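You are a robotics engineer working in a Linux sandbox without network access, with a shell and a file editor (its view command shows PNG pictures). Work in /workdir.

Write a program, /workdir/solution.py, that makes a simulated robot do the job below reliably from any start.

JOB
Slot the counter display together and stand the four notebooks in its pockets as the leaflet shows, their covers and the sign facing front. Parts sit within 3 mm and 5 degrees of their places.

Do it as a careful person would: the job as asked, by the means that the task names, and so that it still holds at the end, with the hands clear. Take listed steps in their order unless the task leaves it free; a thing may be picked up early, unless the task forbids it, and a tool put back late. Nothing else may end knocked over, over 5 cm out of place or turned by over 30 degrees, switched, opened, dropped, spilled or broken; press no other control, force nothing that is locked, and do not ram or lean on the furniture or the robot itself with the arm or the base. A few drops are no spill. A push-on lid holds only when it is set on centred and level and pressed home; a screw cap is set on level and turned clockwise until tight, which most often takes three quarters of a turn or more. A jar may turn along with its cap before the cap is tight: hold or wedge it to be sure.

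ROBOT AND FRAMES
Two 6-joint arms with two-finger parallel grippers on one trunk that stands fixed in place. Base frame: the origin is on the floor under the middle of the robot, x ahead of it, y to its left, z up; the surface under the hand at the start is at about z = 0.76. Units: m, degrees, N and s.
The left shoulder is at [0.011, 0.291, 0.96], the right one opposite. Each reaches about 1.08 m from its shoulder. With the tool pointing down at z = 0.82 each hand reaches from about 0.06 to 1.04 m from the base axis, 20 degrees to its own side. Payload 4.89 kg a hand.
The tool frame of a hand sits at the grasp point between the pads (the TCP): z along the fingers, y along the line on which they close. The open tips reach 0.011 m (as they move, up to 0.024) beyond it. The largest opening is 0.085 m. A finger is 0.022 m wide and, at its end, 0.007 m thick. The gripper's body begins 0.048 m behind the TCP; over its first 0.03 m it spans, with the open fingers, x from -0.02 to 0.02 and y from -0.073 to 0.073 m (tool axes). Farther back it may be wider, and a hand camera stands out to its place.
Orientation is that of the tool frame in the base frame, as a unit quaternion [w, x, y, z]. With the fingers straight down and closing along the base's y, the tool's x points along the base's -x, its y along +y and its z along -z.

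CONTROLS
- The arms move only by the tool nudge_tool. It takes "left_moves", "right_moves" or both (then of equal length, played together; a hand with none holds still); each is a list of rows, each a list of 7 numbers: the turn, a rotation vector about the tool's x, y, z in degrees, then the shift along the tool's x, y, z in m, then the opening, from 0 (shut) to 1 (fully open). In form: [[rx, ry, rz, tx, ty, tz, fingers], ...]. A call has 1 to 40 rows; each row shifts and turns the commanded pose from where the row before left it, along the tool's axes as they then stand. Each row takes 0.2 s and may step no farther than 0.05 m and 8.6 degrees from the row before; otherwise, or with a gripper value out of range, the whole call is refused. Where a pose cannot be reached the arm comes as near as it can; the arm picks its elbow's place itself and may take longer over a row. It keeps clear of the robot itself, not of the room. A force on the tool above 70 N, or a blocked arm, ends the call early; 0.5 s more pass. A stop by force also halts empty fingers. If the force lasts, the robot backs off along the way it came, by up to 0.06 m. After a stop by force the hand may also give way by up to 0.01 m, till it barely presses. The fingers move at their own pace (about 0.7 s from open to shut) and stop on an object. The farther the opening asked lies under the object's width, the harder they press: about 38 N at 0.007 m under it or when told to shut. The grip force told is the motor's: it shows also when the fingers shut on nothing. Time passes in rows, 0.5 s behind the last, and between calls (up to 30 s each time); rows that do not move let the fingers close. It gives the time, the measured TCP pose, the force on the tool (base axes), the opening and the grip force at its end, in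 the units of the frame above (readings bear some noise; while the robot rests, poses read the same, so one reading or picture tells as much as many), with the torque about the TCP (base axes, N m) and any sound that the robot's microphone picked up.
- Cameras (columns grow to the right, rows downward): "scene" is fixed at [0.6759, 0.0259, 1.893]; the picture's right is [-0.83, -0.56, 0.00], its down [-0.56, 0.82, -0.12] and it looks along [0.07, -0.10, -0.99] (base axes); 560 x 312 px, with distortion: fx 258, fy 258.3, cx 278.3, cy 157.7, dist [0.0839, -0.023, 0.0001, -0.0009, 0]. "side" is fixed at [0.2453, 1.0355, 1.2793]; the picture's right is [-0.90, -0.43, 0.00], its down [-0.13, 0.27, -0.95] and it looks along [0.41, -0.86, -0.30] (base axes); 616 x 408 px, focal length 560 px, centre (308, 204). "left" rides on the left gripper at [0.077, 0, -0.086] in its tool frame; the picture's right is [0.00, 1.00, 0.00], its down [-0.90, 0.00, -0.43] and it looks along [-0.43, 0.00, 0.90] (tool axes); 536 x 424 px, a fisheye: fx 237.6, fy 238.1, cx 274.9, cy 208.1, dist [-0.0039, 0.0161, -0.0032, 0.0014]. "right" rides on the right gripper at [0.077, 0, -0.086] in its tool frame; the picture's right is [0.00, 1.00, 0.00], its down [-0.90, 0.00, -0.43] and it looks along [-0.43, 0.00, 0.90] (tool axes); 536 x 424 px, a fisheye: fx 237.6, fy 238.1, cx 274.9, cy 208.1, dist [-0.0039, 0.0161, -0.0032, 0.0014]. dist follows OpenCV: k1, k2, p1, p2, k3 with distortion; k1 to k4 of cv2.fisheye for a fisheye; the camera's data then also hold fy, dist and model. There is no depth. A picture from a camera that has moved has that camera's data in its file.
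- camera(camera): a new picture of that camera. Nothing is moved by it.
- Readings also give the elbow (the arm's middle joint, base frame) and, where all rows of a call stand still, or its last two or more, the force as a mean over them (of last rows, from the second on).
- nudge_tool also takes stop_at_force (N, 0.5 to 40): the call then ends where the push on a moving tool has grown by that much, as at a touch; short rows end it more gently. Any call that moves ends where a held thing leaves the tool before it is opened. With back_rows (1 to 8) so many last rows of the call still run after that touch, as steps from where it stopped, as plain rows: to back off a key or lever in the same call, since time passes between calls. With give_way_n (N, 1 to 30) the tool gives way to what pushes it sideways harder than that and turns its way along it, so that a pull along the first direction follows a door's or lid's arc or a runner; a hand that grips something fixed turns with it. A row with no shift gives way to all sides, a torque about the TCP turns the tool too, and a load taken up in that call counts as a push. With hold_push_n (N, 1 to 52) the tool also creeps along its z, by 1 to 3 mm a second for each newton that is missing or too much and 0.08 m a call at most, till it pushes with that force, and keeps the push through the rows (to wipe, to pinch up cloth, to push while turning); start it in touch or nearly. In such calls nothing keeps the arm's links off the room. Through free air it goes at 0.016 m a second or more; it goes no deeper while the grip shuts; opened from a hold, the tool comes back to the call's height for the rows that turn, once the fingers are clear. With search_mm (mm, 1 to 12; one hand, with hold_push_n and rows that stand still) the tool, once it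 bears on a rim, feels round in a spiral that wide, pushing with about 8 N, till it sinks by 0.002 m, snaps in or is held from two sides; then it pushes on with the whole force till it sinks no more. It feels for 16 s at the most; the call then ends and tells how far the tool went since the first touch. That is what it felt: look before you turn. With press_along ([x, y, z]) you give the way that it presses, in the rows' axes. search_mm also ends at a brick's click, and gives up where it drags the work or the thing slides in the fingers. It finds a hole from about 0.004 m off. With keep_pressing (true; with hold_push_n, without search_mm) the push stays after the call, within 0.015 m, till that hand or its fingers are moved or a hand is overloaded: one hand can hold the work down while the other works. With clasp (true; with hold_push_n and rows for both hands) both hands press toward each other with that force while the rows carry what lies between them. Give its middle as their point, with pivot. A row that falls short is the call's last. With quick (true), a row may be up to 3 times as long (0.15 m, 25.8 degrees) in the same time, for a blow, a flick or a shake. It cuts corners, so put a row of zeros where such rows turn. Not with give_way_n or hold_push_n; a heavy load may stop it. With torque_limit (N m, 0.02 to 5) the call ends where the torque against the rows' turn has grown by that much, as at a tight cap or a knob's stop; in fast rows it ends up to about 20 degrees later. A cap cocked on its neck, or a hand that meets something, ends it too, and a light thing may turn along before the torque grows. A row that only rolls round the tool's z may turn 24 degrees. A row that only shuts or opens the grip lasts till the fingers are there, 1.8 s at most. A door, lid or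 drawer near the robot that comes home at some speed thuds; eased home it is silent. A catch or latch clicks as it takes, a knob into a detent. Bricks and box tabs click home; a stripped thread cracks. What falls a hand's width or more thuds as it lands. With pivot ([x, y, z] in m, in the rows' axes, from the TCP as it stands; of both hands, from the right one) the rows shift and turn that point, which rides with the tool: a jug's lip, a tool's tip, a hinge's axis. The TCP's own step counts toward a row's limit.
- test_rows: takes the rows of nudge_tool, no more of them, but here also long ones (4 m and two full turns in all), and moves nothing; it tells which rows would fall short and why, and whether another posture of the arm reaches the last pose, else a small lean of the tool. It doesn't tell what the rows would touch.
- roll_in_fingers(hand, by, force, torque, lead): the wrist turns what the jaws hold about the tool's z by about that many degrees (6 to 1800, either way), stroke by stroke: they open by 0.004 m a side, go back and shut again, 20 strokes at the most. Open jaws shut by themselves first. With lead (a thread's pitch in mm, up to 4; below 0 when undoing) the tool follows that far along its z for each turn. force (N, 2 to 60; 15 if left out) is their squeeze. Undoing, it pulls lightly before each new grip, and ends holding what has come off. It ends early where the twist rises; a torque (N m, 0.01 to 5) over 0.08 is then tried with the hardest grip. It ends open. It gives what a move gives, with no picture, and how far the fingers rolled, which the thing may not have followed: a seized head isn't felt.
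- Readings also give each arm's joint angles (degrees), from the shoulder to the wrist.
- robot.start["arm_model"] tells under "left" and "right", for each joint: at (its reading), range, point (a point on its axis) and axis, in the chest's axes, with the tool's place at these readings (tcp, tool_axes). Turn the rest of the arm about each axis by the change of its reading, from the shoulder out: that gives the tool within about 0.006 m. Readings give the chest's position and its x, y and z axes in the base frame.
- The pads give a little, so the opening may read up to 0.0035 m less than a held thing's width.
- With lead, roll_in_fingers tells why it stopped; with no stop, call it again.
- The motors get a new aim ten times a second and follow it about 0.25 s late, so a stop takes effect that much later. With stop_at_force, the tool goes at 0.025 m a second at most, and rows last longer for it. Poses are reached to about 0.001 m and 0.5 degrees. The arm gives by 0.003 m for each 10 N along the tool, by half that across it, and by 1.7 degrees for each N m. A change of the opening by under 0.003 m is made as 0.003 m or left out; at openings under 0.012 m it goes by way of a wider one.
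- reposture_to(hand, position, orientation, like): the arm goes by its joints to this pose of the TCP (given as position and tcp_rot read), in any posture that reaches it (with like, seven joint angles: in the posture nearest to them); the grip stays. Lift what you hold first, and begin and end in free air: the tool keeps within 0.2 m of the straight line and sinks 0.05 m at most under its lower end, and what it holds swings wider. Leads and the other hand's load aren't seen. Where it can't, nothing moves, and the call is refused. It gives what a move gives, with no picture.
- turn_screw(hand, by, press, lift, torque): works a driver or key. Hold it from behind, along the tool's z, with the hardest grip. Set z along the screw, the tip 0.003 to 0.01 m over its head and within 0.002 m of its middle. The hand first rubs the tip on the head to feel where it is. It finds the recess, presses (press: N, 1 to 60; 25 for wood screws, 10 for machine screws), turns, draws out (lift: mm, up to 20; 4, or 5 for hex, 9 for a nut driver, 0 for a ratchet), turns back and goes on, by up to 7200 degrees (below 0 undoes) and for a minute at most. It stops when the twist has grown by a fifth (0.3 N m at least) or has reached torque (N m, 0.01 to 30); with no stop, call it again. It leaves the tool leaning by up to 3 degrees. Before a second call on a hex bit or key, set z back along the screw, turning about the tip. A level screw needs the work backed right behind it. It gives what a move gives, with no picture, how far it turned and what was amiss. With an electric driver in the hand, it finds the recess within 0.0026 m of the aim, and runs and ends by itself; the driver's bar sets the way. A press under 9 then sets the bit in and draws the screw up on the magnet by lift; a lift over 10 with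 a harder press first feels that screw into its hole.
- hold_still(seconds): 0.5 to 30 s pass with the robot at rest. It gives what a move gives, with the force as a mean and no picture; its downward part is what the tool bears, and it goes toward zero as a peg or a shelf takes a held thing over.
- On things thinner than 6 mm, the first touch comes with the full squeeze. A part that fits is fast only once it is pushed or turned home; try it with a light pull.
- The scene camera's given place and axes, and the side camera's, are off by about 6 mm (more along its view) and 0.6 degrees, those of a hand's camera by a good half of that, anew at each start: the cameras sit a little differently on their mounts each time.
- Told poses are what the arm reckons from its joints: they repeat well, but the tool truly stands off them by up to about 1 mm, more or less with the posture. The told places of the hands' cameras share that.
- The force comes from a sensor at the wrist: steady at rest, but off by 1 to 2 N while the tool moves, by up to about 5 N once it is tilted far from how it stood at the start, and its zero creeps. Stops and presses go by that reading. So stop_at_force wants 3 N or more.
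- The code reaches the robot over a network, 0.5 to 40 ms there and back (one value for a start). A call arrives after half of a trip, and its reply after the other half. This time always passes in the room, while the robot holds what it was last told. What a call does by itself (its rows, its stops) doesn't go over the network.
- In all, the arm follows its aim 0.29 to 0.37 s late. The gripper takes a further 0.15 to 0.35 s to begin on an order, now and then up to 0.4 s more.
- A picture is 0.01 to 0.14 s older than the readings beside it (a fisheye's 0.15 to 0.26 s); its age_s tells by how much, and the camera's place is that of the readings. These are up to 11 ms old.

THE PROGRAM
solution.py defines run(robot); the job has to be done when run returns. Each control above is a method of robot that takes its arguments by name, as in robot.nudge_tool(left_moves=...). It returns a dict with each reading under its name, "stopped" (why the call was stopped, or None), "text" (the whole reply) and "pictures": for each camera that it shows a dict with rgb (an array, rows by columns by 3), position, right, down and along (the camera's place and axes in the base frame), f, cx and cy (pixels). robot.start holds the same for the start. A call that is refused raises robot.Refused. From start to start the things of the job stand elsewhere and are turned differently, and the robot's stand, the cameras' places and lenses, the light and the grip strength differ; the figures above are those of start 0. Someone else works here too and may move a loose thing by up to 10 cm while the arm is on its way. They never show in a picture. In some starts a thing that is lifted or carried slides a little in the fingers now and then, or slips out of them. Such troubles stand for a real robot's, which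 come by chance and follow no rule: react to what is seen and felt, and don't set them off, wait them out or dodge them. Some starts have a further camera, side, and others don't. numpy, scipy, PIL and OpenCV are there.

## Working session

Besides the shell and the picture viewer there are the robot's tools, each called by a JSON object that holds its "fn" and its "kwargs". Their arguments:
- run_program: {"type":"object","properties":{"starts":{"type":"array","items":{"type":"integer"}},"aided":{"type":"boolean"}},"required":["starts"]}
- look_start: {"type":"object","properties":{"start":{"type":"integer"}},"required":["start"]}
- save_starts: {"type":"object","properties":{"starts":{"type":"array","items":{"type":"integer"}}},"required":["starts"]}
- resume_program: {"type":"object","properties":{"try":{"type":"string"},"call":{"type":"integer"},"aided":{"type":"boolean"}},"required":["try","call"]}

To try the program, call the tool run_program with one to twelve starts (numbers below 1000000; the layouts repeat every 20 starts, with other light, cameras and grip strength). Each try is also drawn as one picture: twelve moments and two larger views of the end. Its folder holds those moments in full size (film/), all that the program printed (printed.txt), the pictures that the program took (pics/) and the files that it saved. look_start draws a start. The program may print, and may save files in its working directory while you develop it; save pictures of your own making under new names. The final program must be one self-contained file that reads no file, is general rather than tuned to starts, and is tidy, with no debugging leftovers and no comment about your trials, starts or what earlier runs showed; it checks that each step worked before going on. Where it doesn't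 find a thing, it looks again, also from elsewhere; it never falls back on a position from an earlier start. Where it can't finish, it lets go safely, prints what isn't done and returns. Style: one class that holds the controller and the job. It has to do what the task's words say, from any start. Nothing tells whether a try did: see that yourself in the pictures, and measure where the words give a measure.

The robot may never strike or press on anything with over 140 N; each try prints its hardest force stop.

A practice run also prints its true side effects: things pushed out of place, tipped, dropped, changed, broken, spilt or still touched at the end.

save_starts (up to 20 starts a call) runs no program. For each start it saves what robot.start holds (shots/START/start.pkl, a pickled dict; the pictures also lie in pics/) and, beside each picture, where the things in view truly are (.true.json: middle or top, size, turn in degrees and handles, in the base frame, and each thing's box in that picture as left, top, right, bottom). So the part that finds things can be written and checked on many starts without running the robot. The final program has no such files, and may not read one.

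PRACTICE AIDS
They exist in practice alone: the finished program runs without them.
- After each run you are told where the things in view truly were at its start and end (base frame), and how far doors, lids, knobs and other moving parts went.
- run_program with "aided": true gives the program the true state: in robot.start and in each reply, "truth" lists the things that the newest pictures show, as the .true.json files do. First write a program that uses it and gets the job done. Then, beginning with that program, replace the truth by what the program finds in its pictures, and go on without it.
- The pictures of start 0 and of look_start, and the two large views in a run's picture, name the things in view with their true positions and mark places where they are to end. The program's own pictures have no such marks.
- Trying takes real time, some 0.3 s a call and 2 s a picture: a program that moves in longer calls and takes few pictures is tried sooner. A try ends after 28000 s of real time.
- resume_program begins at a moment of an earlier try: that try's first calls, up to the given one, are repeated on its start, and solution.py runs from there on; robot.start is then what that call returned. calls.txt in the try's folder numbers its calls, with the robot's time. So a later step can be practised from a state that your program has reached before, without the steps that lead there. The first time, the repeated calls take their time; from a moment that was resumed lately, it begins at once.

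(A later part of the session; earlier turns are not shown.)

View /workdir/faces.png

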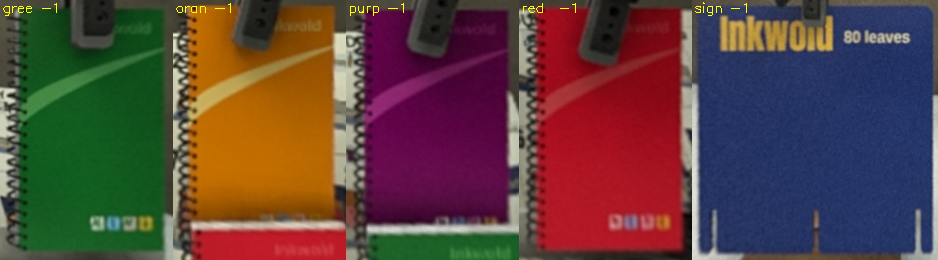

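```bash
cd /workdir && wc -l src/*.py && cat src/a_geo.py src/b_robot.py
```

```text
  268 src/a_geo.py
  203 src/b_robot.py
  272 src/c_vis.py
  488 src/d_ctl.py
  385 src/e_job.py
  240 src/z_dbg.py
 1856 total
"""Slot the counter display together and stand the four notebooks in its pockets.

The kit is modelled as extruded outlines. The hand cameras are calibrated on the display's
base; racks and parts are found by their colours and measured by their edges. One hand
sets each part while the other watches, and every step is checked in new pictures.
"""
from functools import lru_cache
from itertools import islice
from types import SimpleNamespace as Record

import cv2
import numpy as np
from scipy.spatial.distance import cdist
from scipy.spatial.transform import Rotation

MM = 0.001
DEG = np.pi / 180
HANDS = ("left", "right")
OTHER = {"left": "right", "right": "left"}
SIDE = {"left": 1, "right": -1}
TABLE = 0.76
FULL_GAP = 0.0853
UP = np.array([0.0, 0.0, 1.0])


# ---------------------------------------------------------------- poses

def frame(place=(0, 0, 0), axes=None):
    pose = np.eye(4)
    pose[:3, 3] = place
    if axes is not None:
        pose[:3, :3] = axes
    return pose


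def shift(x=0.0, y=0.0, z=0.0):
    return frame((x, y, z))


def turn(axis, degrees):
    return frame(axes=Rotation.from_euler(axis, degrees, degrees=True).as_matrix())


def inverse(pose):
    return np.linalg.inv(pose)


def carry(pose, points):
    """Points moved by a pose, or by each pose of a stack."""
    if pose.ndim == 3:
        return points @ pose[:, :3, :3].transpose(0, 2, 1) + pose[:, None, :3, 3]
    return np.asarray(points) @ pose[:3, :3].T + pose[:3, 3]


def to_pose(step):
    """Pose (or stack of poses) from shifts followed by rotation vectors."""
    step = np.asarray(step, float)
    pose = np.zeros(step.shape[:-1] + (4, 4))
    pose[..., :3, :3] = Rotation.from_rotvec(step[..., 3:]).as_matrix()
    pose[..., :3, 3] = step[..., :3]
    pose[..., 3, 3] = 1
    return pose


def to_step(pose):
    return np.r_[pose[:3, 3], Rotation.from_matrix(pose[:3, :3]).as_rotvec()]


def apart(first, second):
    """Distance (m) and angle (degrees) between two poses."""
    step = to_step(inverse(first) @ second)
    return np.linalg.norm(step[:3]), np.linalg.norm(step[3:]) / DEG


def turned(poses, pose):
    """Angles (radians) by which each pose of a stack is turned from one pose."""
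    return np.arccos(np.clip((np.sum(poses[:, :3, :3] * pose[:3, :3], (1, 2)) - 1) / 2, -1, 1))


def between(first, second, share):
    return first @ to_pose(to_step(inverse(first) @ second) * share)


def unit(vectors):
    return vectors / (np.linalg.norm(vectors, axis=-1, keepdims=True) + 1e-12)


def spread(shifts, turns):
    """Six standard deviations from mm and degrees."""
    return np.r_[np.broadcast_to(shifts, 3) * MM, np.broadcast_to(turns, 3) * DEG]


def lattice(*axes):
    return np.stack(np.meshgrid(*axes, indexing="ij"), -1).reshape(-1, len(axes))


def around(limit, step):
    count = int(round(limit / step))
    return np.arange(-count, count + 1) * step


def middles(low, high, step):
    count = max(1, int(round((high - low) / step)))
    return low + (np.arange(count) + 0.5) * (high - low) / count


DOWN = frame(axes=np.diag([-1.0, 1.0, -1.0]))


# ---------------------------------------------------------------- shapes

CELL = 0.25 * MM
RIM = 12


def solid(outline, y0, y1):
    """An outline in x and z (counter-clockwise) extruded along y, with its distance field."""
    low, high = outline.min(0), outline.max(0)
    field = None
    if len(outline) > 4:
        size = np.ceil((high - low) / CELL).astype(int) + 2 * RIM + 1
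        mask = np.zeros(size[::-1], np.uint8)
        cv2.fillPoly(mask, [np.round((outline - low) / CELL).astype(np.int32) + RIM], 1)
        outside = cv2.distanceTransform(1 - mask, cv2.DIST_L2, 5)
        field = (outside - np.maximum(cv2.distanceTransform(mask, cv2.DIST_L2, 5) - 1, 0)) * CELL
    return Record(low=np.array([low[0], y0, low[1]]), high=np.array([high[0], y1, high[1]]),
                  field=field)


def outline_distance(block, x, z):
    rows, columns = block.field.shape
    column = np.clip((x - block.low[0]) / CELL + RIM + 0.5, 0, columns - 1).astype(int)
    row = np.clip((z - block.low[2]) / CELL + RIM + 0.5, 0, rows - 1).astype(int)
    return block.field[row, column]


def solid_distance(block, points):
    beyond = np.maximum(block.low - points, points - block.high)
    flat = np.maximum(beyond[..., 0], beyond[..., 2])
    if block.field is not None:
        flat = np.maximum(flat, outline_distance(block, points[..., 0], points[..., 2]))
    corner = np.hypot(np.maximum(beyond[..., 0], 0), np.maximum(beyond[..., 2], 0))
    flat = np.where(flat > 0, np.maximum(flat, corner), flat)
    across = beyond[..., 1]
    return (np.hypot(np.maximum(flat, 0), np.maximum(across, 0))
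            + np.minimum(np.maximum(flat, across), 0))


def edge_samples(start, end, normal, other_normal, step=3 * MM):
    """Rows of point, direction and the two faces' normals along one edge."""
    start, end = np.asarray(start, float), np.asarray(end, float)
    length = np.linalg.norm(end - start)
    way = (end - start) / length
    return [[start + way * along, way, normal, other_normal]
            for along in middles(0.5 * MM, length - 0.5 * MM, step)]


def prism(outline_mm, y0_mm, y1_mm, colour, rim_colour=None):
    """A shape: solids, samples along the edges, and coloured samples on the faces."""
    outline, y0, y1 = np.array(outline_mm, float) * MM, y0_mm * MM, y1_mm * MM
    block = solid(outline, y0, y1)
    corners = np.insert(outline, 1, 0, axis=1)
    ways = unit(np.roll(corners, -1, 0) - corners)
    outward = np.stack([ways[:, 2], ways[:, 1], -ways[:, 0]], 1)
    across = np.array([0.0, 1.0, 0.0])
    step = 5 * MM
    edges, skin, colours = [], [], []
    for i, (a, b) in enumerate(zip(corners, np.roll(corners, -1, 0))):
        edges += edge_samples(a + y0 * across, b + y0 * across, outward[i], -across)
        edges += edge_samples(a + y1 * across, b + y1 * across, outward[i], across)
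        if outward[i] @ ways[i - 1] > 0.3:
            edges += edge_samples(a + y0 * across, a + y1 * across, outward[i], outward[i - 1])
        for along, y in lattice(middles(0, np.linalg.norm(b - a), step), middles(y0, y1, step)):
            skin.append([a + along * ways[i] + y * across, outward[i]])
            colours.append(rim_colour or colour)
    for x, z in lattice(middles(block.low[0], block.high[0], step),
                        middles(block.low[2], block.high[2], step)):
        if block.field is None or outline_distance(block, x, z) < -MM:
            skin += [[(x, y0, z), -across], [(x, y1, z), across]]
            colours += [colour, colour]
    return Record(solids=[block], low=block.low, high=block.high, edges=np.array(edges),
                  skin=np.array(skin), colours=np.array(colours), two_tone=rim_colour is not None)


def box(x, y, z, colour, rim_colour=None):
    return prism([(x[0], z[0]), (x[1], z[0]), (x[1], z[1]), (x[0], z[1])], *y, colour, rim_colour)


def joined(*shapes):
    return Record(solids=[block for shape in shapes for block in shape.solids],
                  low=np.min([shape.low for shape in shapes], 0),
                  high=np.max([shape.high for shape in shapes], 0),
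                  edges=np.concatenate([shape.edges for shape in shapes]),
                  skin=np.concatenate([shape.skin for shape in shapes]),
                  colours=np.concatenate([shape.colours for shape in shapes]), two_tone=False)


# ---------------------------------------------------------------- the kit (mm)

BASE_TOP = 20
RISER_TOP = 50
TAB = 16
HALF_SLOT = 2.3
CHEEK_PLACES = (103, 0, -103)
CHEEK_SLOTS = {"low panel": (-32, 20), "medium panel": (-16, 28), "tall panel": (0, 36),
               "sign": (30, 40)}
PANEL_HEIGHTS = {"low panel": 55, "medium panel": 80, "tall panel": 105, "sign": 225}
# A little ahead of its pocket's middle a notebook has no room to stay leaning.
POCKETS = {"green": (-24.25, -51.5, BASE_TOP), "red": (-24.25, 51.5, BASE_TOP),
           "purple": (-8.25, -51.5, RISER_TOP), "orange": (-8.25, 51.5, RISER_TOP)}
RACK_FLOOR = 8


def base_shape():
    shape = joined(box((-60, 60), (-125, 125), (0, BASE_TOP), "blue"),
                   box((-11.8, -4.2), (14.5, 88.5), (BASE_TOP, RISER_TOP), "wood"),
                   box((-11.8, -4.2), (-88.5, -14.5), (BASE_TOP, RISER_TOP), "wood"))
    slots = []
    for y in CHEEK_PLACES:
        corners = MM * np.array([(-25.3, y - HALF_SLOT, BASE_TOP), (25.3, y - HALF_SLOT, BASE_TOP),
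                                 (25.3, y + HALF_SLOT, BASE_TOP), (-25.3, y + HALF_SLOT, BASE_TOP)])
        for a, b in zip(corners, np.roll(corners, -1, 0)):
            slots += edge_samples(a, b, UP, UP)
    shape.edges = np.concatenate([shape.edges[shape.edges[:, 0, 2] > 5 * MM], slots])
    return shape


def cheek_shape():
    def top(x):
        return min(96, 50 + 0.762 * (x + 46))

    outline = [(-46, TAB), (-25, TAB), (-25, 4), (-22.5, 0), (22.5, 0), (25, 4), (25, TAB),
               (46, TAB), (46, 92), (44, 96)]
    for x, depth in reversed(CHEEK_SLOTS.values()):
        back, front = x + HALF_SLOT, x - HALF_SLOT
        outline += [(back + 2, top(back)), (back, top(back) - 4), (back, TAB + depth),
                    (front, TAB + depth), (front, top(front) - 4), (front - 2, top(front))]
    return prism(outline + [(-44, 50), (-46, 46)], -2, 2, "wood")


def panel_shape(name):
    height, depth = PANEL_HEIGHTS[name], CHEEK_SLOTS[name][1]
    outline = [(-118, 4), (-116, 0)]
    for x in sorted(CHEEK_PLACES):
        left, right = x - HALF_SLOT, x + HALF_SLOT
        outline += [(left - 2, 0), (left, 4), (left, depth), (right, depth), (right, 4),
                    (right + 2, 0)]
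    outline += [(116, 0), (118, 4), (118, height - 6), (112, height), (-112, height),
                (-118, height - 6)]
    return prism(outline, -2, 2, "blue" if name == "sign" else "white")


def notebook_shape(colour):
    """A notebook; on the left its covers end within the spiral."""
    shape = box((-47, 47), (-3.5, 3.5), (0, 146), colour, "white")
    spine = [edge_samples((-41.5 * MM, 3.5 * MM * side, 0), (-41.5 * MM, 3.5 * MM * side, 0.146),
                          (0, side, 0), (0, side, 0)) for side in (-1, 1)]
    shape.edges = np.concatenate([shape.edges[shape.edges[:, 0, 0] > -38 * MM], *spine])
    shape.colours[shape.skin[:, 0, 0] < -38 * MM] = "any"
    return shape


def rack_shape(half_width, half_length, height, seats, half_gap):
    """A wooden floor with blocks between the seats."""
    walls = [seats[0] - 15] + [y + s * half_gap for y in seats for s in (-1, 1)] + [seats[-1] + 15]
    floor = box((-half_width, half_width), (-half_length, half_length), (0, RACK_FLOOR), "wood")
    return joined(floor, *[box((-half_width, half_width), ends, (RACK_FLOOR, height), "wood")
                           for ends in zip(walls[::2], walls[1::2])])


# ---------------------------------------------------------------- the robot's body

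LEVERS = np.array([0.8, 0.7, 0.5, 0.35, 0.3, 0.15])


def finger_tip(gap):
    """How far the finger tips reach beyond the TCP at this opening."""
    return -0.033 + np.sqrt(0.0575 ** 2 - (gap / 2 - 0.0057) ** 2)


@lru_cache(maxsize=None)
def gripper_balls(gap):
    """The hand with its camera as balls (x, y, z, radius) in the tool frame."""
    tip, pad = finger_tip(gap), gap / 2
    knuckle = np.array([pad + 0.0075, tip - 0.0445])
    hinge = knuckle + (0.018, -0.0065)
    swing = 0.8 * (1 - gap / FULL_GAP) - 0.12
    crank = np.array([0.0306 + 0.0317 * np.cos(swing), -0.0835 + 0.0317 * np.sin(swing)])
    links = [((pad + 0.0037, tip - 0.0037), (pad + 0.0037, tip - 0.034), 0.011, 0.0042),
             ((pad + 0.007, tip - 0.011), knuckle + (0.005, 0), 0.0085, 0.005),
             (knuckle, hinge, 0.0135, 0.0075),
             ((0.0132, -0.0775), knuckle, 0.0195, 0.0068),
             (hinge, crank, 0.0135, 0.0075),
             ((0.0306, -0.0835), crank, 0.0135, 0.0095)]
    balls = []
    for start, end, half_width, radius in links:
        count = int(np.linalg.norm(np.subtract(end, start)) / (1.3 * radius)) + 2
        inner = half_width - 0.8 * radius
        for y, z in np.linspace(start, end, count):
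            for x in np.linspace(-inner, inner, int(2 * inner / (1.4 * radius)) + 2):
                balls += [(x, y, z, radius), (x, -y, z, radius)]
    balls += [(0.029 * np.cos(a), 0.029 * np.sin(a), -0.071, 0.012) for a in np.arange(16) * np.pi / 8]
    balls.append((0, 0, -0.085, 0.027))
    balls += [(0, 0, z, 0.042) for z in (-0.108, -0.125, -0.15)]
    balls += [(-0.03, 0, -0.125, 0.032), (0.055, 0, -0.115, 0.015), (0.086, 0, -0.104, 0.027)]
    return np.array(balls)


def arm_geometry(model, chest):
    """Joint axes and link sizes of an arm with three parallel joints between two others."""
    used = [i for i, axis in enumerate(model["axis"]) if np.linalg.norm(axis) > 0.5]
    points = carry(chest, np.array(model["point"])[used])
    axes = unit(np.array(model["axis"])[used] @ chest[:3, :3].T)
    u, _, v = np.linalg.svd(np.array(model["tool_axes"]).T)
    tool = chest @ frame(model["tcp"], u @ v)
    normal = axes[1]
    wrist = points[5] + tool[:3, 2] * ((points[4] - points[5]) @ tool[:3, 2])
    in_plane = np.eye(3) - np.outer(normal, normal)
    upper, lower = in_plane @ (points[2] - points[1]), in_plane @ (points[3] - points[2])
    return Record(used=used, points=points, axes=axes, tool=tool, upper=upper, lower=lower,
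                  at=np.array(model["at"])[used] * DEG, limits=np.array(model["range"])[used] * DEG,
                  wrist=wrist, hand=(tool[:3, 3] - wrist) @ tool[:3, 2],
                  offset=(wrist - points[0]) @ normal, knuckle=(wrist - points[3]) @ axes[4])


def forward(arm, joints):
    """Tool poses and the links' balls for a stack of joint angles."""
    pose = np.tile(np.eye(4), (len(joints), 1, 1))
    stages = []
    for i in range(6):
        step = to_pose(np.outer(joints[:, i] - arm.at[i], np.r_[0, 0, 0, arm.axes[i]]))
        step[:, :3, 3] = arm.points[i] - step[:, :3, :3] @ arm.points[i]
        pose = pose @ step
        stages.append(pose)
    point, normal, down = arm.points, arm.axes[1], arm.tool[:3, 2]
    outward = normal * np.sign(arm.offset)
    elbow = point[1] + arm.upper
    links = [(1, point[1], elbow, 7, 0.065), (2, elbow, point[2], 2, 0.07),
             (2, point[2], point[3], 8, 0.05),
             (2, point[3] - 0.03 * outward, point[4], 4, 0.052),
             (3, point[4] - 0.025 * np.sign(arm.knuckle) * arm.axes[4], arm.wrist, 4, 0.052),
             (4, arm.wrist - 0.025 * down, arm.wrist + 0.06 * down, 3, 0.052)]
    balls = [np.concatenate([carry(stages[stage], np.linspace(a, b, count)),
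                             np.full((len(joints), count, 1), radius)], 2)
             for stage, a, b, count, radius in links]
    return pose @ arm.tool, np.concatenate(balls, 1)


def angle_about(axis, first, second):
    along = np.sum(first * axis, -1) * np.sum(second * axis, -1)
    return np.arctan2(np.sum(np.cross(first, second) * axis, -1),
                      np.sum(first * second, -1) - along)


def spun(axis, angles, vectors):
    return Rotation.from_rotvec(axis * angles[:, None]).apply(vectors)


def solve_joints(arm, poses):
    """Joint angles (in the posture of the start) for a stack of tool poses, and their ease.

    The ease is the least distance, in degrees, from a joint's limit or a singular posture;
    it is negative where the pose is out of reach."""
    axes, down = arm.axes, poses[:, :3, 2]
    wrist = poses[:, :3, 3] - arm.hand * down

    def heading(place):
        offset = place - arm.points[0]
        radius = np.linalg.norm(np.cross(offset, axes[0]), axis=-1)
        side = np.sign(np.cross(axes[0], arm.lower) @ axes[1])
        return (angle_about(axes[0], arm.wrist - arm.points[0], offset)
                - side * np.arcsin(np.clip(arm.offset / radius, -1, 1)))

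    pan = heading(wrist) - heading(arm.wrist)
    wrist = spun(axes[0], -pan, wrist - arm.points[0]) + arm.points[0]
    down, across = spun(axes[0], -pan, down), spun(axes[0], -pan, poses[:, :3, 0])
    normal, down0 = axes[1], arm.tool[:3, 2]
    swivel = unit(np.cross(normal, down)) * np.sign(np.cross(normal, down0) @ axes[4])
    reach = wrist - arm.knuckle * swivel - arm.points[1]
    reach -= np.outer(reach @ normal, normal)
    a, b = np.linalg.norm(arm.upper), np.linalg.norm(arm.lower)
    cosine = (np.sum(reach ** 2, 1) - a * a - b * b) / (2 * a * b)
    bend0 = angle_about(axes[2], arm.upper, arm.lower)
    bend = np.sign(bend0) * np.arccos(np.clip(cosine, -1, 1)) - bend0
    lift = angle_about(normal, arm.upper + spun(axes[2], bend, arm.lower), reach)
    pitch = angle_about(normal, axes[4], swivel)
    nod = (pitch - lift - bend * (axes[2] @ normal)) * (axes[3] @ normal)
    down, across = spun(normal, -pitch, down), spun(normal, -pitch, across)
    wag = angle_about(axes[4], down0, down)
    roll = angle_about(axes[5], arm.tool[:3, 0], spun(axes[4], -wag, across))
    centre = arm.limits.mean(1)
    joints = arm.at + np.stack([pan, lift, bend, nod, wag, roll], 1)
    joints = (joints - centre + np.pi) % (2 * np.pi) - np.pi + centre
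    ease = np.minimum(joints - arm.limits[:, 0], arm.limits[:, 1] - joints).min(1) / DEG
    ease = np.minimum(ease, np.arccos(np.abs(np.cos(joints[:, 4]))) / DEG - 12)
    return joints, np.where(cosine < 1, ease, -1)


def placed(poses, balls):
    """Balls carried by a pose or by a stack of poses."""
    centres = carry(poses, balls[:, :3])
    return np.concatenate([centres, np.broadcast_to(balls[:, 3:], centres.shape[:-1] + (1,))], -1)


def body_clearance(balls, body, far=0.06):
    """The least distance to a body, up to far, from a set of balls or from each of a stack."""
    local = carry(inverse(body.pose), balls[..., :3])
    beyond = np.maximum(body.shape.low - local, local - body.shape.high)
    near = np.maximum(np.maximum(beyond[..., 0], beyond[..., 1]), beyond[..., 2]) - balls[..., 3] < far
    room = np.full(near.shape, far)
    if near.any():
        distances = [solid_distance(block, local[near]) for block in body.shape.solids]
        room[near] = np.minimum(far, np.min(distances, 0) - balls[near][:, 3])
    return room.min(-1)


def ball_clearance(balls, others, far=0.06):
    """The least distance to other balls, up to far, from a set of balls or from each of a stack."""
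    def near(first, second):
        low, high = (second[:, :3] - second[:, 3:]).min(0), (second[:, :3] + second[:, 3:]).max(0)
        return np.maximum(low - first[..., :3], first[..., :3] - high).max(-1) - first[..., 3] < far

    room = np.full(balls.shape[:-1], far)
    others = others[near(others, balls.reshape(-1, 4))]
    close = near(balls, others) if len(others) else False
    if np.any(close):
        distances = (cdist(balls[close][:, :3], others[:, :3]) - others[:, 3]).min(1)
        room[close] = np.minimum(far, distances - balls[close][:, 3])
    return room.min(-1)


def find_way(start, goal, samples, free_between):
    """Corners of a free way between two sets of joint angles, grown from both ends; or None."""
    trees = [[start]], [[goal]]
    for sample in samples:
        chains = [min(tree, key=lambda chain: np.linalg.norm((chain[-1] - sample) * LEVERS))
                  for tree in trees]
        linked = [free_between(chain[-1], sample) for chain in chains]
        if all(linked):
            way = chains[0] + [sample] + chains[1][::-1]
            for i in 2 * list(range(len(way) - 2, 0, -1)):
                if i < len(way) - 1 and free_between(way[i - 1], way[i + 1]):
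                    del way[i]
            return way
        for tree, chain, link in zip(trees, chains, linked):
            if link:
                tree.append(chain + [sample])
    return None


def face_grasps(shape):
    """Tool poses, in a plate's frame, that pinch its faces, and the share of each pad in touch."""
    block = shape.solids[0]
    size = block.high - block.low
    step = 6 * MM if size[0] < 0.1 else 10 * MM
    spots = lattice(around(block.high[0] + step, step), block.high[2] + 8 * MM
                    - np.arange(0, size[2] + 16 * MM, 4 * MM))
    pad = np.insert(lattice(middles(-0.011, 0.011, 4 * MM), middles(-0.0135, 0.024, 4 * MM)), 1, 0, 1)
    palm = np.array([(x, 0, -0.056) for x in around(0.04, 0.01)]
                    + [(x, 0, -0.068) for x in around(0.036, 0.012) + 0.084])
    poses, shares = [], []
    for lean, flip in lattice(np.arange(-180, 180, 15), (0, 180)):
        tools = np.tile(turn("y", lean) @ DOWN @ turn("z", flip), (len(spots), 1, 1))
        tools[:, [0, 2], 3] = spots
        share = np.mean(solid_distance(block, carry(tools, pad)) < 0, 1)
        free = solid_distance(block, carry(tools, palm)).min(1) > 5 * MM
        entry = solid_distance(block, carry(tools, np.array([[0, 0, -0.012]])))[:, 0] > -8 * MM
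        keep = free & entry & (share > 0.33)
        poses.append(tools[keep])
        shares.append(share[keep])
    return np.concatenate(poses), np.concatenate(shares)
```

```bash
cd /workdir && cat src/c_vis.py
```

```text
# ---------------------------------------------------------------- pictures

def project(lens, points):
    """Pixels of points given in the axes of a fisheye camera."""
    radius = np.hypot(points[..., 0], points[..., 1]) + 1e-12
    angle = np.arctan2(radius, points[..., 2])
    square, k = angle * angle, lens["dist"]
    scale = angle * (1 + square * (k[0] + square * (k[1] + square * (k[2] + square * k[3])))) / radius
    return np.stack([lens["f"] * points[..., 0] * scale + lens["cx"],
                     lens["fy"] * points[..., 1] * scale + lens["cy"]], -1)


def in_picture(lens, pixels):
    rows, columns = lens["rgb"].shape[:2]
    x, y = pixels[..., 0], pixels[..., 1]
    return ((x > 4) & (x < columns - 5) & (y > 4) & (y < rows - 5)
            & (np.hypot(x - lens["cx"], y - lens["cy"]) < 1.07 * lens["f"]))


def hidden(eye, points, bodies, balls):
    """Which points the bodies or the balls hide from the eye."""
    covered = np.zeros(len(points), bool)
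    for body in bodies:
        local = inverse(body.pose)
        start = carry(local, eye)
        rays = carry(local, points) - start
        rays[np.abs(rays) < 1e-9] = 1e-9
        for block in body.shape.solids:
            near, far = (block.low + CELL - start) / rays, (block.high - CELL - start) / rays
            enter = np.maximum(np.minimum(near, far).max(1), 0)
            leave = np.minimum(np.maximum(near, far).min(1), 1)
            hit = np.nonzero(enter < leave)[0]
            if block.field is not None and len(hit):
                along = enter[hit, None] + (leave - enter)[hit, None] * np.linspace(0, 1, 24)
                depth = outline_distance(block, start[0] + along * rays[hit, :1],
                                         start[2] + along * rays[hit, 2:])
                hit = hit[(depth < -1.5 * CELL).any(1)]
            covered[hit] = True
    centres, radii = balls[:, :3] - eye, balls[:, 3]
    square = np.sum(centres ** 2, 1) - radii ** 2
    centres, square = centres[square > 0], square[square > 0]
    free = np.nonzero(~covered)[0]
    lengths = np.linalg.norm(points[free] - eye, axis=1)
    along = unit(points[free] - eye) @ centres.T
    covered[free] = ((along > np.sqrt(square)) & (along < lengths[:, None])).any(1)
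    return covered


# Hue (degrees) and saturation ranges after white balance.
TINTS = {"wood": (33, 15, 0.26, 0.68), "orange": (30, 14, 0.68, 1.1), "blue": (229, 20, 0.24, 1.1),
         "green": (126, 30, 0.24, 1.1), "purple": (317, 18, 0.32, 1.1), "red": (355, 14, 0.45, 1.1),
         "white": (0, 200, -0.1, 0.23), "table": (0, 200, -0.1, 0.1)}
BINS = 8
GAMMA = 1.3


def tint_maps(rgb):
    """How well each pixel matches each of the kit's colours."""
    smooth = cv2.GaussianBlur(rgb.astype(np.float32), (0, 0), 0.6)
    _, saturation, value = cv2.split(cv2.cvtColor(smooth, cv2.COLOR_RGB2HSV))
    pale = (saturation < 0.25) & (value < 248)
    pale &= value >= 0.7 * np.percentile(value[pale], 95)
    white = np.median(smooth[pale], 0)
    hue, saturation, value = cv2.split(cv2.cvtColor(smooth / white, cv2.COLOR_RGB2HSV))
    maps = {}
    for name, (centre, width, least, most) in TINTS.items():
        off = np.abs((hue - centre + 180) % 360 - 180)
        floor = 0.35 if least < 0 else 0.12
        terms = ((width - off) / 6, (saturation - least) / 0.08, (most - saturation) / 0.08,
                 (value - floor) / 0.1)
        maps[name] = np.prod([np.clip(0.5 + term, 0, 1) for term in terms], 0)
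    maps["any"] = np.full_like(value, 0.5)
    return maps


def ridge_maps(rgb):
    """Edge strength from 0 to 1 for each direction: sharp, and widened for coarse searches."""
    smooth = cv2.GaussianBlur(rgb.astype(np.float32), (0, 0), 0.7)
    gx, gy = (cv2.Sobel(smooth, cv2.CV_32F, *order) / 8 for order in ((1, 0), (0, 1)))
    total = np.sqrt(np.sum(gx * gx + gy * gy, 2)) + 1e-6
    sharp = []
    for angle in np.arange(BINS) * np.pi / BINS:
        across = np.linalg.norm(gx * np.float32(np.cos(angle)) + gy * np.float32(np.sin(angle)), axis=2)
        sharp.append(total ** 2 / (total ** 2 + 60) * (across / total) ** 6)
    wide = [cv2.GaussianBlur(cv2.dilate(layer, np.ones((3, 3))), (0, 0), 1.5) for layer in sharp]
    return np.stack(sharp), np.stack(wide)


def camera_pose(picture):
    u, _, v = np.linalg.svd(np.array([picture[key] for key in ("right", "down", "along")]).T)
    return frame(picture["position"], u @ v)


def make_view(picture, mount, balls):
    tints = tint_maps(picture["rgb"])
    return Record(lens=picture, told=camera_pose(picture), mount=mount, slack=np.eye(4), balls=balls,
                  image=picture["rgb"].astype(np.float32), names=list(tints),
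                  tints=np.stack(list(tints.values())), ridges=ridge_maps(picture["rgb"]))


def eye_of(view):
    return view.told @ view.mount.pose @ view.slack


def family(body, bodies):
    return [body] + [other for other in bodies if other.on is body]


def relocate(body, pose, bodies):
    """Put a body, with all that stands on it, at a pose."""
    change = pose @ inverse(body.pose)
    for member in family(body, bodies):
        member.pose = change @ member.pose


def seen_edges(view, body, bodies, limit=None):
    """Visible edge samples of a body: points, pixels, normals in the picture, and weights."""
    edges = body.shape.edges
    edges = edges[::1 + len(edges) // limit] if limit else edges
    eye = eye_of(view)
    points = carry(body.pose, edges[:, 0])
    way, first, second = (edges[:, i] @ body.pose[:3, :3].T for i in (1, 2, 3))
    toward = unit(eye[:3, 3] - points)
    facing = np.stack([np.sum(first * toward, 1), np.sum(second * toward, 1)])
    outline = facing.min(0) < 0
    pixels = project(view.lens, carry(inverse(eye), points))
    along = project(view.lens, carry(inverse(eye), points + MM * way)) - pixels
    length = np.linalg.norm(along, axis=1)
    distinct = facing[1] > -0.3 if body.shape.two_tone else outline | (facing.min(0) > 0.35)
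    keep = (facing.max(0) > 0) & distinct & (length > 0.2) & in_picture(view.lens, pixels)
    keep[keep] = ~hidden(eye[:3, 3], points[keep], bodies, view.balls)
    normals = unit(along)[:, ::-1] * (1, -1)
    weights = np.where(outline | body.shape.two_tone, 1.0, 0.5) * np.minimum(length, 1.5)
    return points[keep], pixels[keep], normals[keep], weights[keep]


def vagueness(view, body, bodies):
    """How uncertain a view would leave the place of a plate's foot within its plane (mm a pixel)."""
    points, pixels, normals, weights = seen_edges(view, body, bodies)
    steps = np.diag(spread(1, 1))[[0, 2, 4]]
    changes = inverse(eye_of(view)) @ body.pose @ to_pose(steps) @ inverse(body.pose)
    slopes = np.sum((project(view.lens, carry(changes, points)) - pixels) * normals, 2)
    return np.sqrt(np.trace(inverse((slopes * weights) @ slopes.T + 0.1 * np.eye(3))))


def seen_skin(view, body, bodies, limit):
    """Visible samples of a body's faces, with their colours and how squarely they show."""
    eye = eye_of(view)
    points = carry(body.pose, body.shape.skin[:, 0])
    facing = np.sum(body.shape.skin[:, 1] @ body.pose[:3, :3].T * unit(eye[:3, 3] - points), 1)
    keep = np.nonzero((facing > 0.05) & (points[:, 2] > TABLE + 3 * MM))[0]
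    stride = max(1.0, len(keep) / limit)
    keep = np.random.default_rng(0).permutation(keep)[:limit]
    keep = keep[~hidden(eye[:3, 3], points[keep], bodies, view.balls)]
    keep = keep[in_picture(view.lens, project(view.lens, carry(inverse(eye), points[keep])))]
    return points[keep], body.shape.colours[keep], facing[keep] * stride


def look_up(view, maps, layers, points, changes):
    """Values of the maps at points, for each change of their pose."""
    pixels = project(view.lens, carry(inverse(eye_of(view)) @ changes, points))
    column = np.clip(pixels[..., 0] + 0.5, 0, maps.shape[2] - 1).astype(int)
    row = np.clip(pixels[..., 1] + 0.5, 0, maps.shape[1] - 1).astype(int)
    return maps[layers, row, column]


def agreement(views, members, bodies, changes, coarse=False):
    """How well colours and edges match, from 0 to 1, if the members are moved by each change."""
    sums = np.zeros((2, len(changes)))
    totals = np.full((2, 1), 1e-6)
    limit = (500 if coarse else 1600) // len(members)
    for view in views:
        for body in members:
            points, colours, weights = seen_skin(view, body, bodies, limit // 2)
            layers = np.array([view.names.index(colour) for colour in colours], int)
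            sums[0] += look_up(view, view.tints, layers, points, changes) @ weights
            totals[0] += weights.sum()
            points, _, normals, weights = seen_edges(view, body, bodies, limit)
            weights = weights * (1 + len(body.shape.edges) // limit)
            layers = np.round(np.arctan2(normals[:, 1], normals[:, 0]) / np.pi * BINS).astype(int)
            sums[1] += look_up(view, view.ridges[coarse], layers % BINS, points, changes) @ weights
            totals[1] += weights.sum()
    return sums / (totals + 10)


def search(views, body, bodies, steps, pivot=np.eye(4), coarse=False):
    """Move a body by the best of the steps (about a pivot in its frame); give the score."""
    centre = body.pose @ pivot
    changes = centre @ to_pose(steps) @ inverse(centre)
    scores = agreement(views, family(body, bodies), bodies, changes, coarse).mean(0)
    relocate(body, changes[scores.argmax()] @ body.pose, bodies)
    return scores.max()


def match_edges(view, body, bodies, reach):
    """Edge samples of a body with the places where the picture shows them."""
    points, pixels, normals, weights = seen_edges(view, body, bodies)
    if not len(points):
        return points, pixels, normals, weights, 0.0
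    offsets = around(reach + 1, 0.25)
    lines = pixels[:, None] + offsets[:, None] * normals[:, None]
    profile = 0
    for aside in (-1, 0, 1):
        where = (lines + aside * normals[:, None, ::-1] * (1, -1)).astype(np.float32)
        profile = profile + cv2.remap(view.image, where[..., 0], where[..., 1], cv2.INTER_CUBIC) / 3
    profile = 255 * (np.maximum(profile, 0) / 255) ** GAMMA
    slope = np.linalg.norm(profile[:, 4:] - profile[:, :-4], axis=2)
    offsets = offsets[2:-2]
    peaks = (slope[:, 1:-1] >= slope[:, :-2]) & (slope[:, 1:-1] > slope[:, 2:])
    merit = peaks * np.sqrt(slope[:, 1:-1]) * np.exp(-(offsets[1:-1] / reach) ** 2)
    best, rows = merit.argmax(1) + 1, np.arange(len(points))
    before, peak, after = (slope[rows, best + k] for k in (-1, 0, 1))
    found = offsets[best] + 0.125 * (before - after) / np.minimum(before - 2 * peak + after, -1e-6)
    strength = (merit.max(1) > 0) * peak ** 2 / (peak ** 2 + 100)
    return points, pixels + found[:, None] * normals, normals, weights * strength, weights.sum()


def refine(views, measured, bodies, free, reaches=(3, 2, 1.5, 1.5)):
    """Fit poses to the edges of the measured bodies.

    free lists (thing, spread, expected pose): a thing is a body (its pose is relative to what
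    it stands on), a view (its camera's slack) or a camera mount. Each measured body is given
    its support, the share of its visible edges that the pictures bear out."""
    column = {id(thing): 6 * i for i, (thing, _, _) in enumerate(free)}
    size = 6 * len(free)

    def rigid(gradient, points, pose):
        local, gradient = carry(inverse(pose), points), gradient @ pose[:3, :3]
        return np.hstack([gradient, np.cross(local, gradient)])

    def present(thing):
        if hasattr(thing, "slack"):
            return thing.slack
        return thing.pose if thing.on is None else inverse(thing.on.pose) @ thing.pose

    for reach in reaches:
        matches = []
        for view in views:
            for body in measured:
                points, *rest = match_edges(view, body, bodies, reach)
                matches.append((view, body, carry(inverse(body.pose), points), *rest))
        for _ in range(3):
            normal, pull = np.zeros((size, size)), np.zeros(size)
            tally = {id(body): np.zeros(2) for body in measured}
            for view, body, local, found, normals, weights, total in matches:
                eye, points = eye_of(view), carry(body.pose, local)
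                probes = carry(inverse(eye), points + 1e-5 * np.eye(4, 3, -1)[:, None])
                misses = np.sum((project(view.lens, probes) - found) * normals, 2)
                miss, gradient = misses[0], (misses[1:] - misses[0]).T / 1e-5
                jacobian = np.zeros((len(points), size))
                for thing, sign in ((body, 1), (body.on, 1), (view, -1), (view.mount, -1)):
                    if id(thing) in column:
                        at = column[id(thing)]
                        jacobian[:, at:at + 6] = sign * rigid(gradient, points,
                                                              thing.pose if sign > 0 else eye)
                trust = weights / (1 + (miss / (0.3 * reach)) ** 2)
                normal += jacobian.T @ (jacobian * trust[:, None])
                pull -= jacobian.T @ (miss * trust)
                tally[id(body)] += weights @ (np.abs(miss) < 0.8), total
            for thing, sigma, expected in free:
                at = slice(column[id(thing)], column[id(thing)] + 6)
                normal[at, at] += np.diag(1 / sigma ** 2)
                pull[at] -= to_step(inverse(expected) @ present(thing)) / sigma ** 2
            for (thing, _, _), step in zip(free, np.linalg.solve(normal, pull).reshape(-1, 6)):
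                if hasattr(thing, "slack"):
                    thing.slack = thing.slack @ to_pose(step)
                else:
                    relocate(thing, thing.pose @ to_pose(step), bodies)
    for body in measured:
        body.support = tally[id(body)][0] / (tally[id(body)][1] + 10)
```

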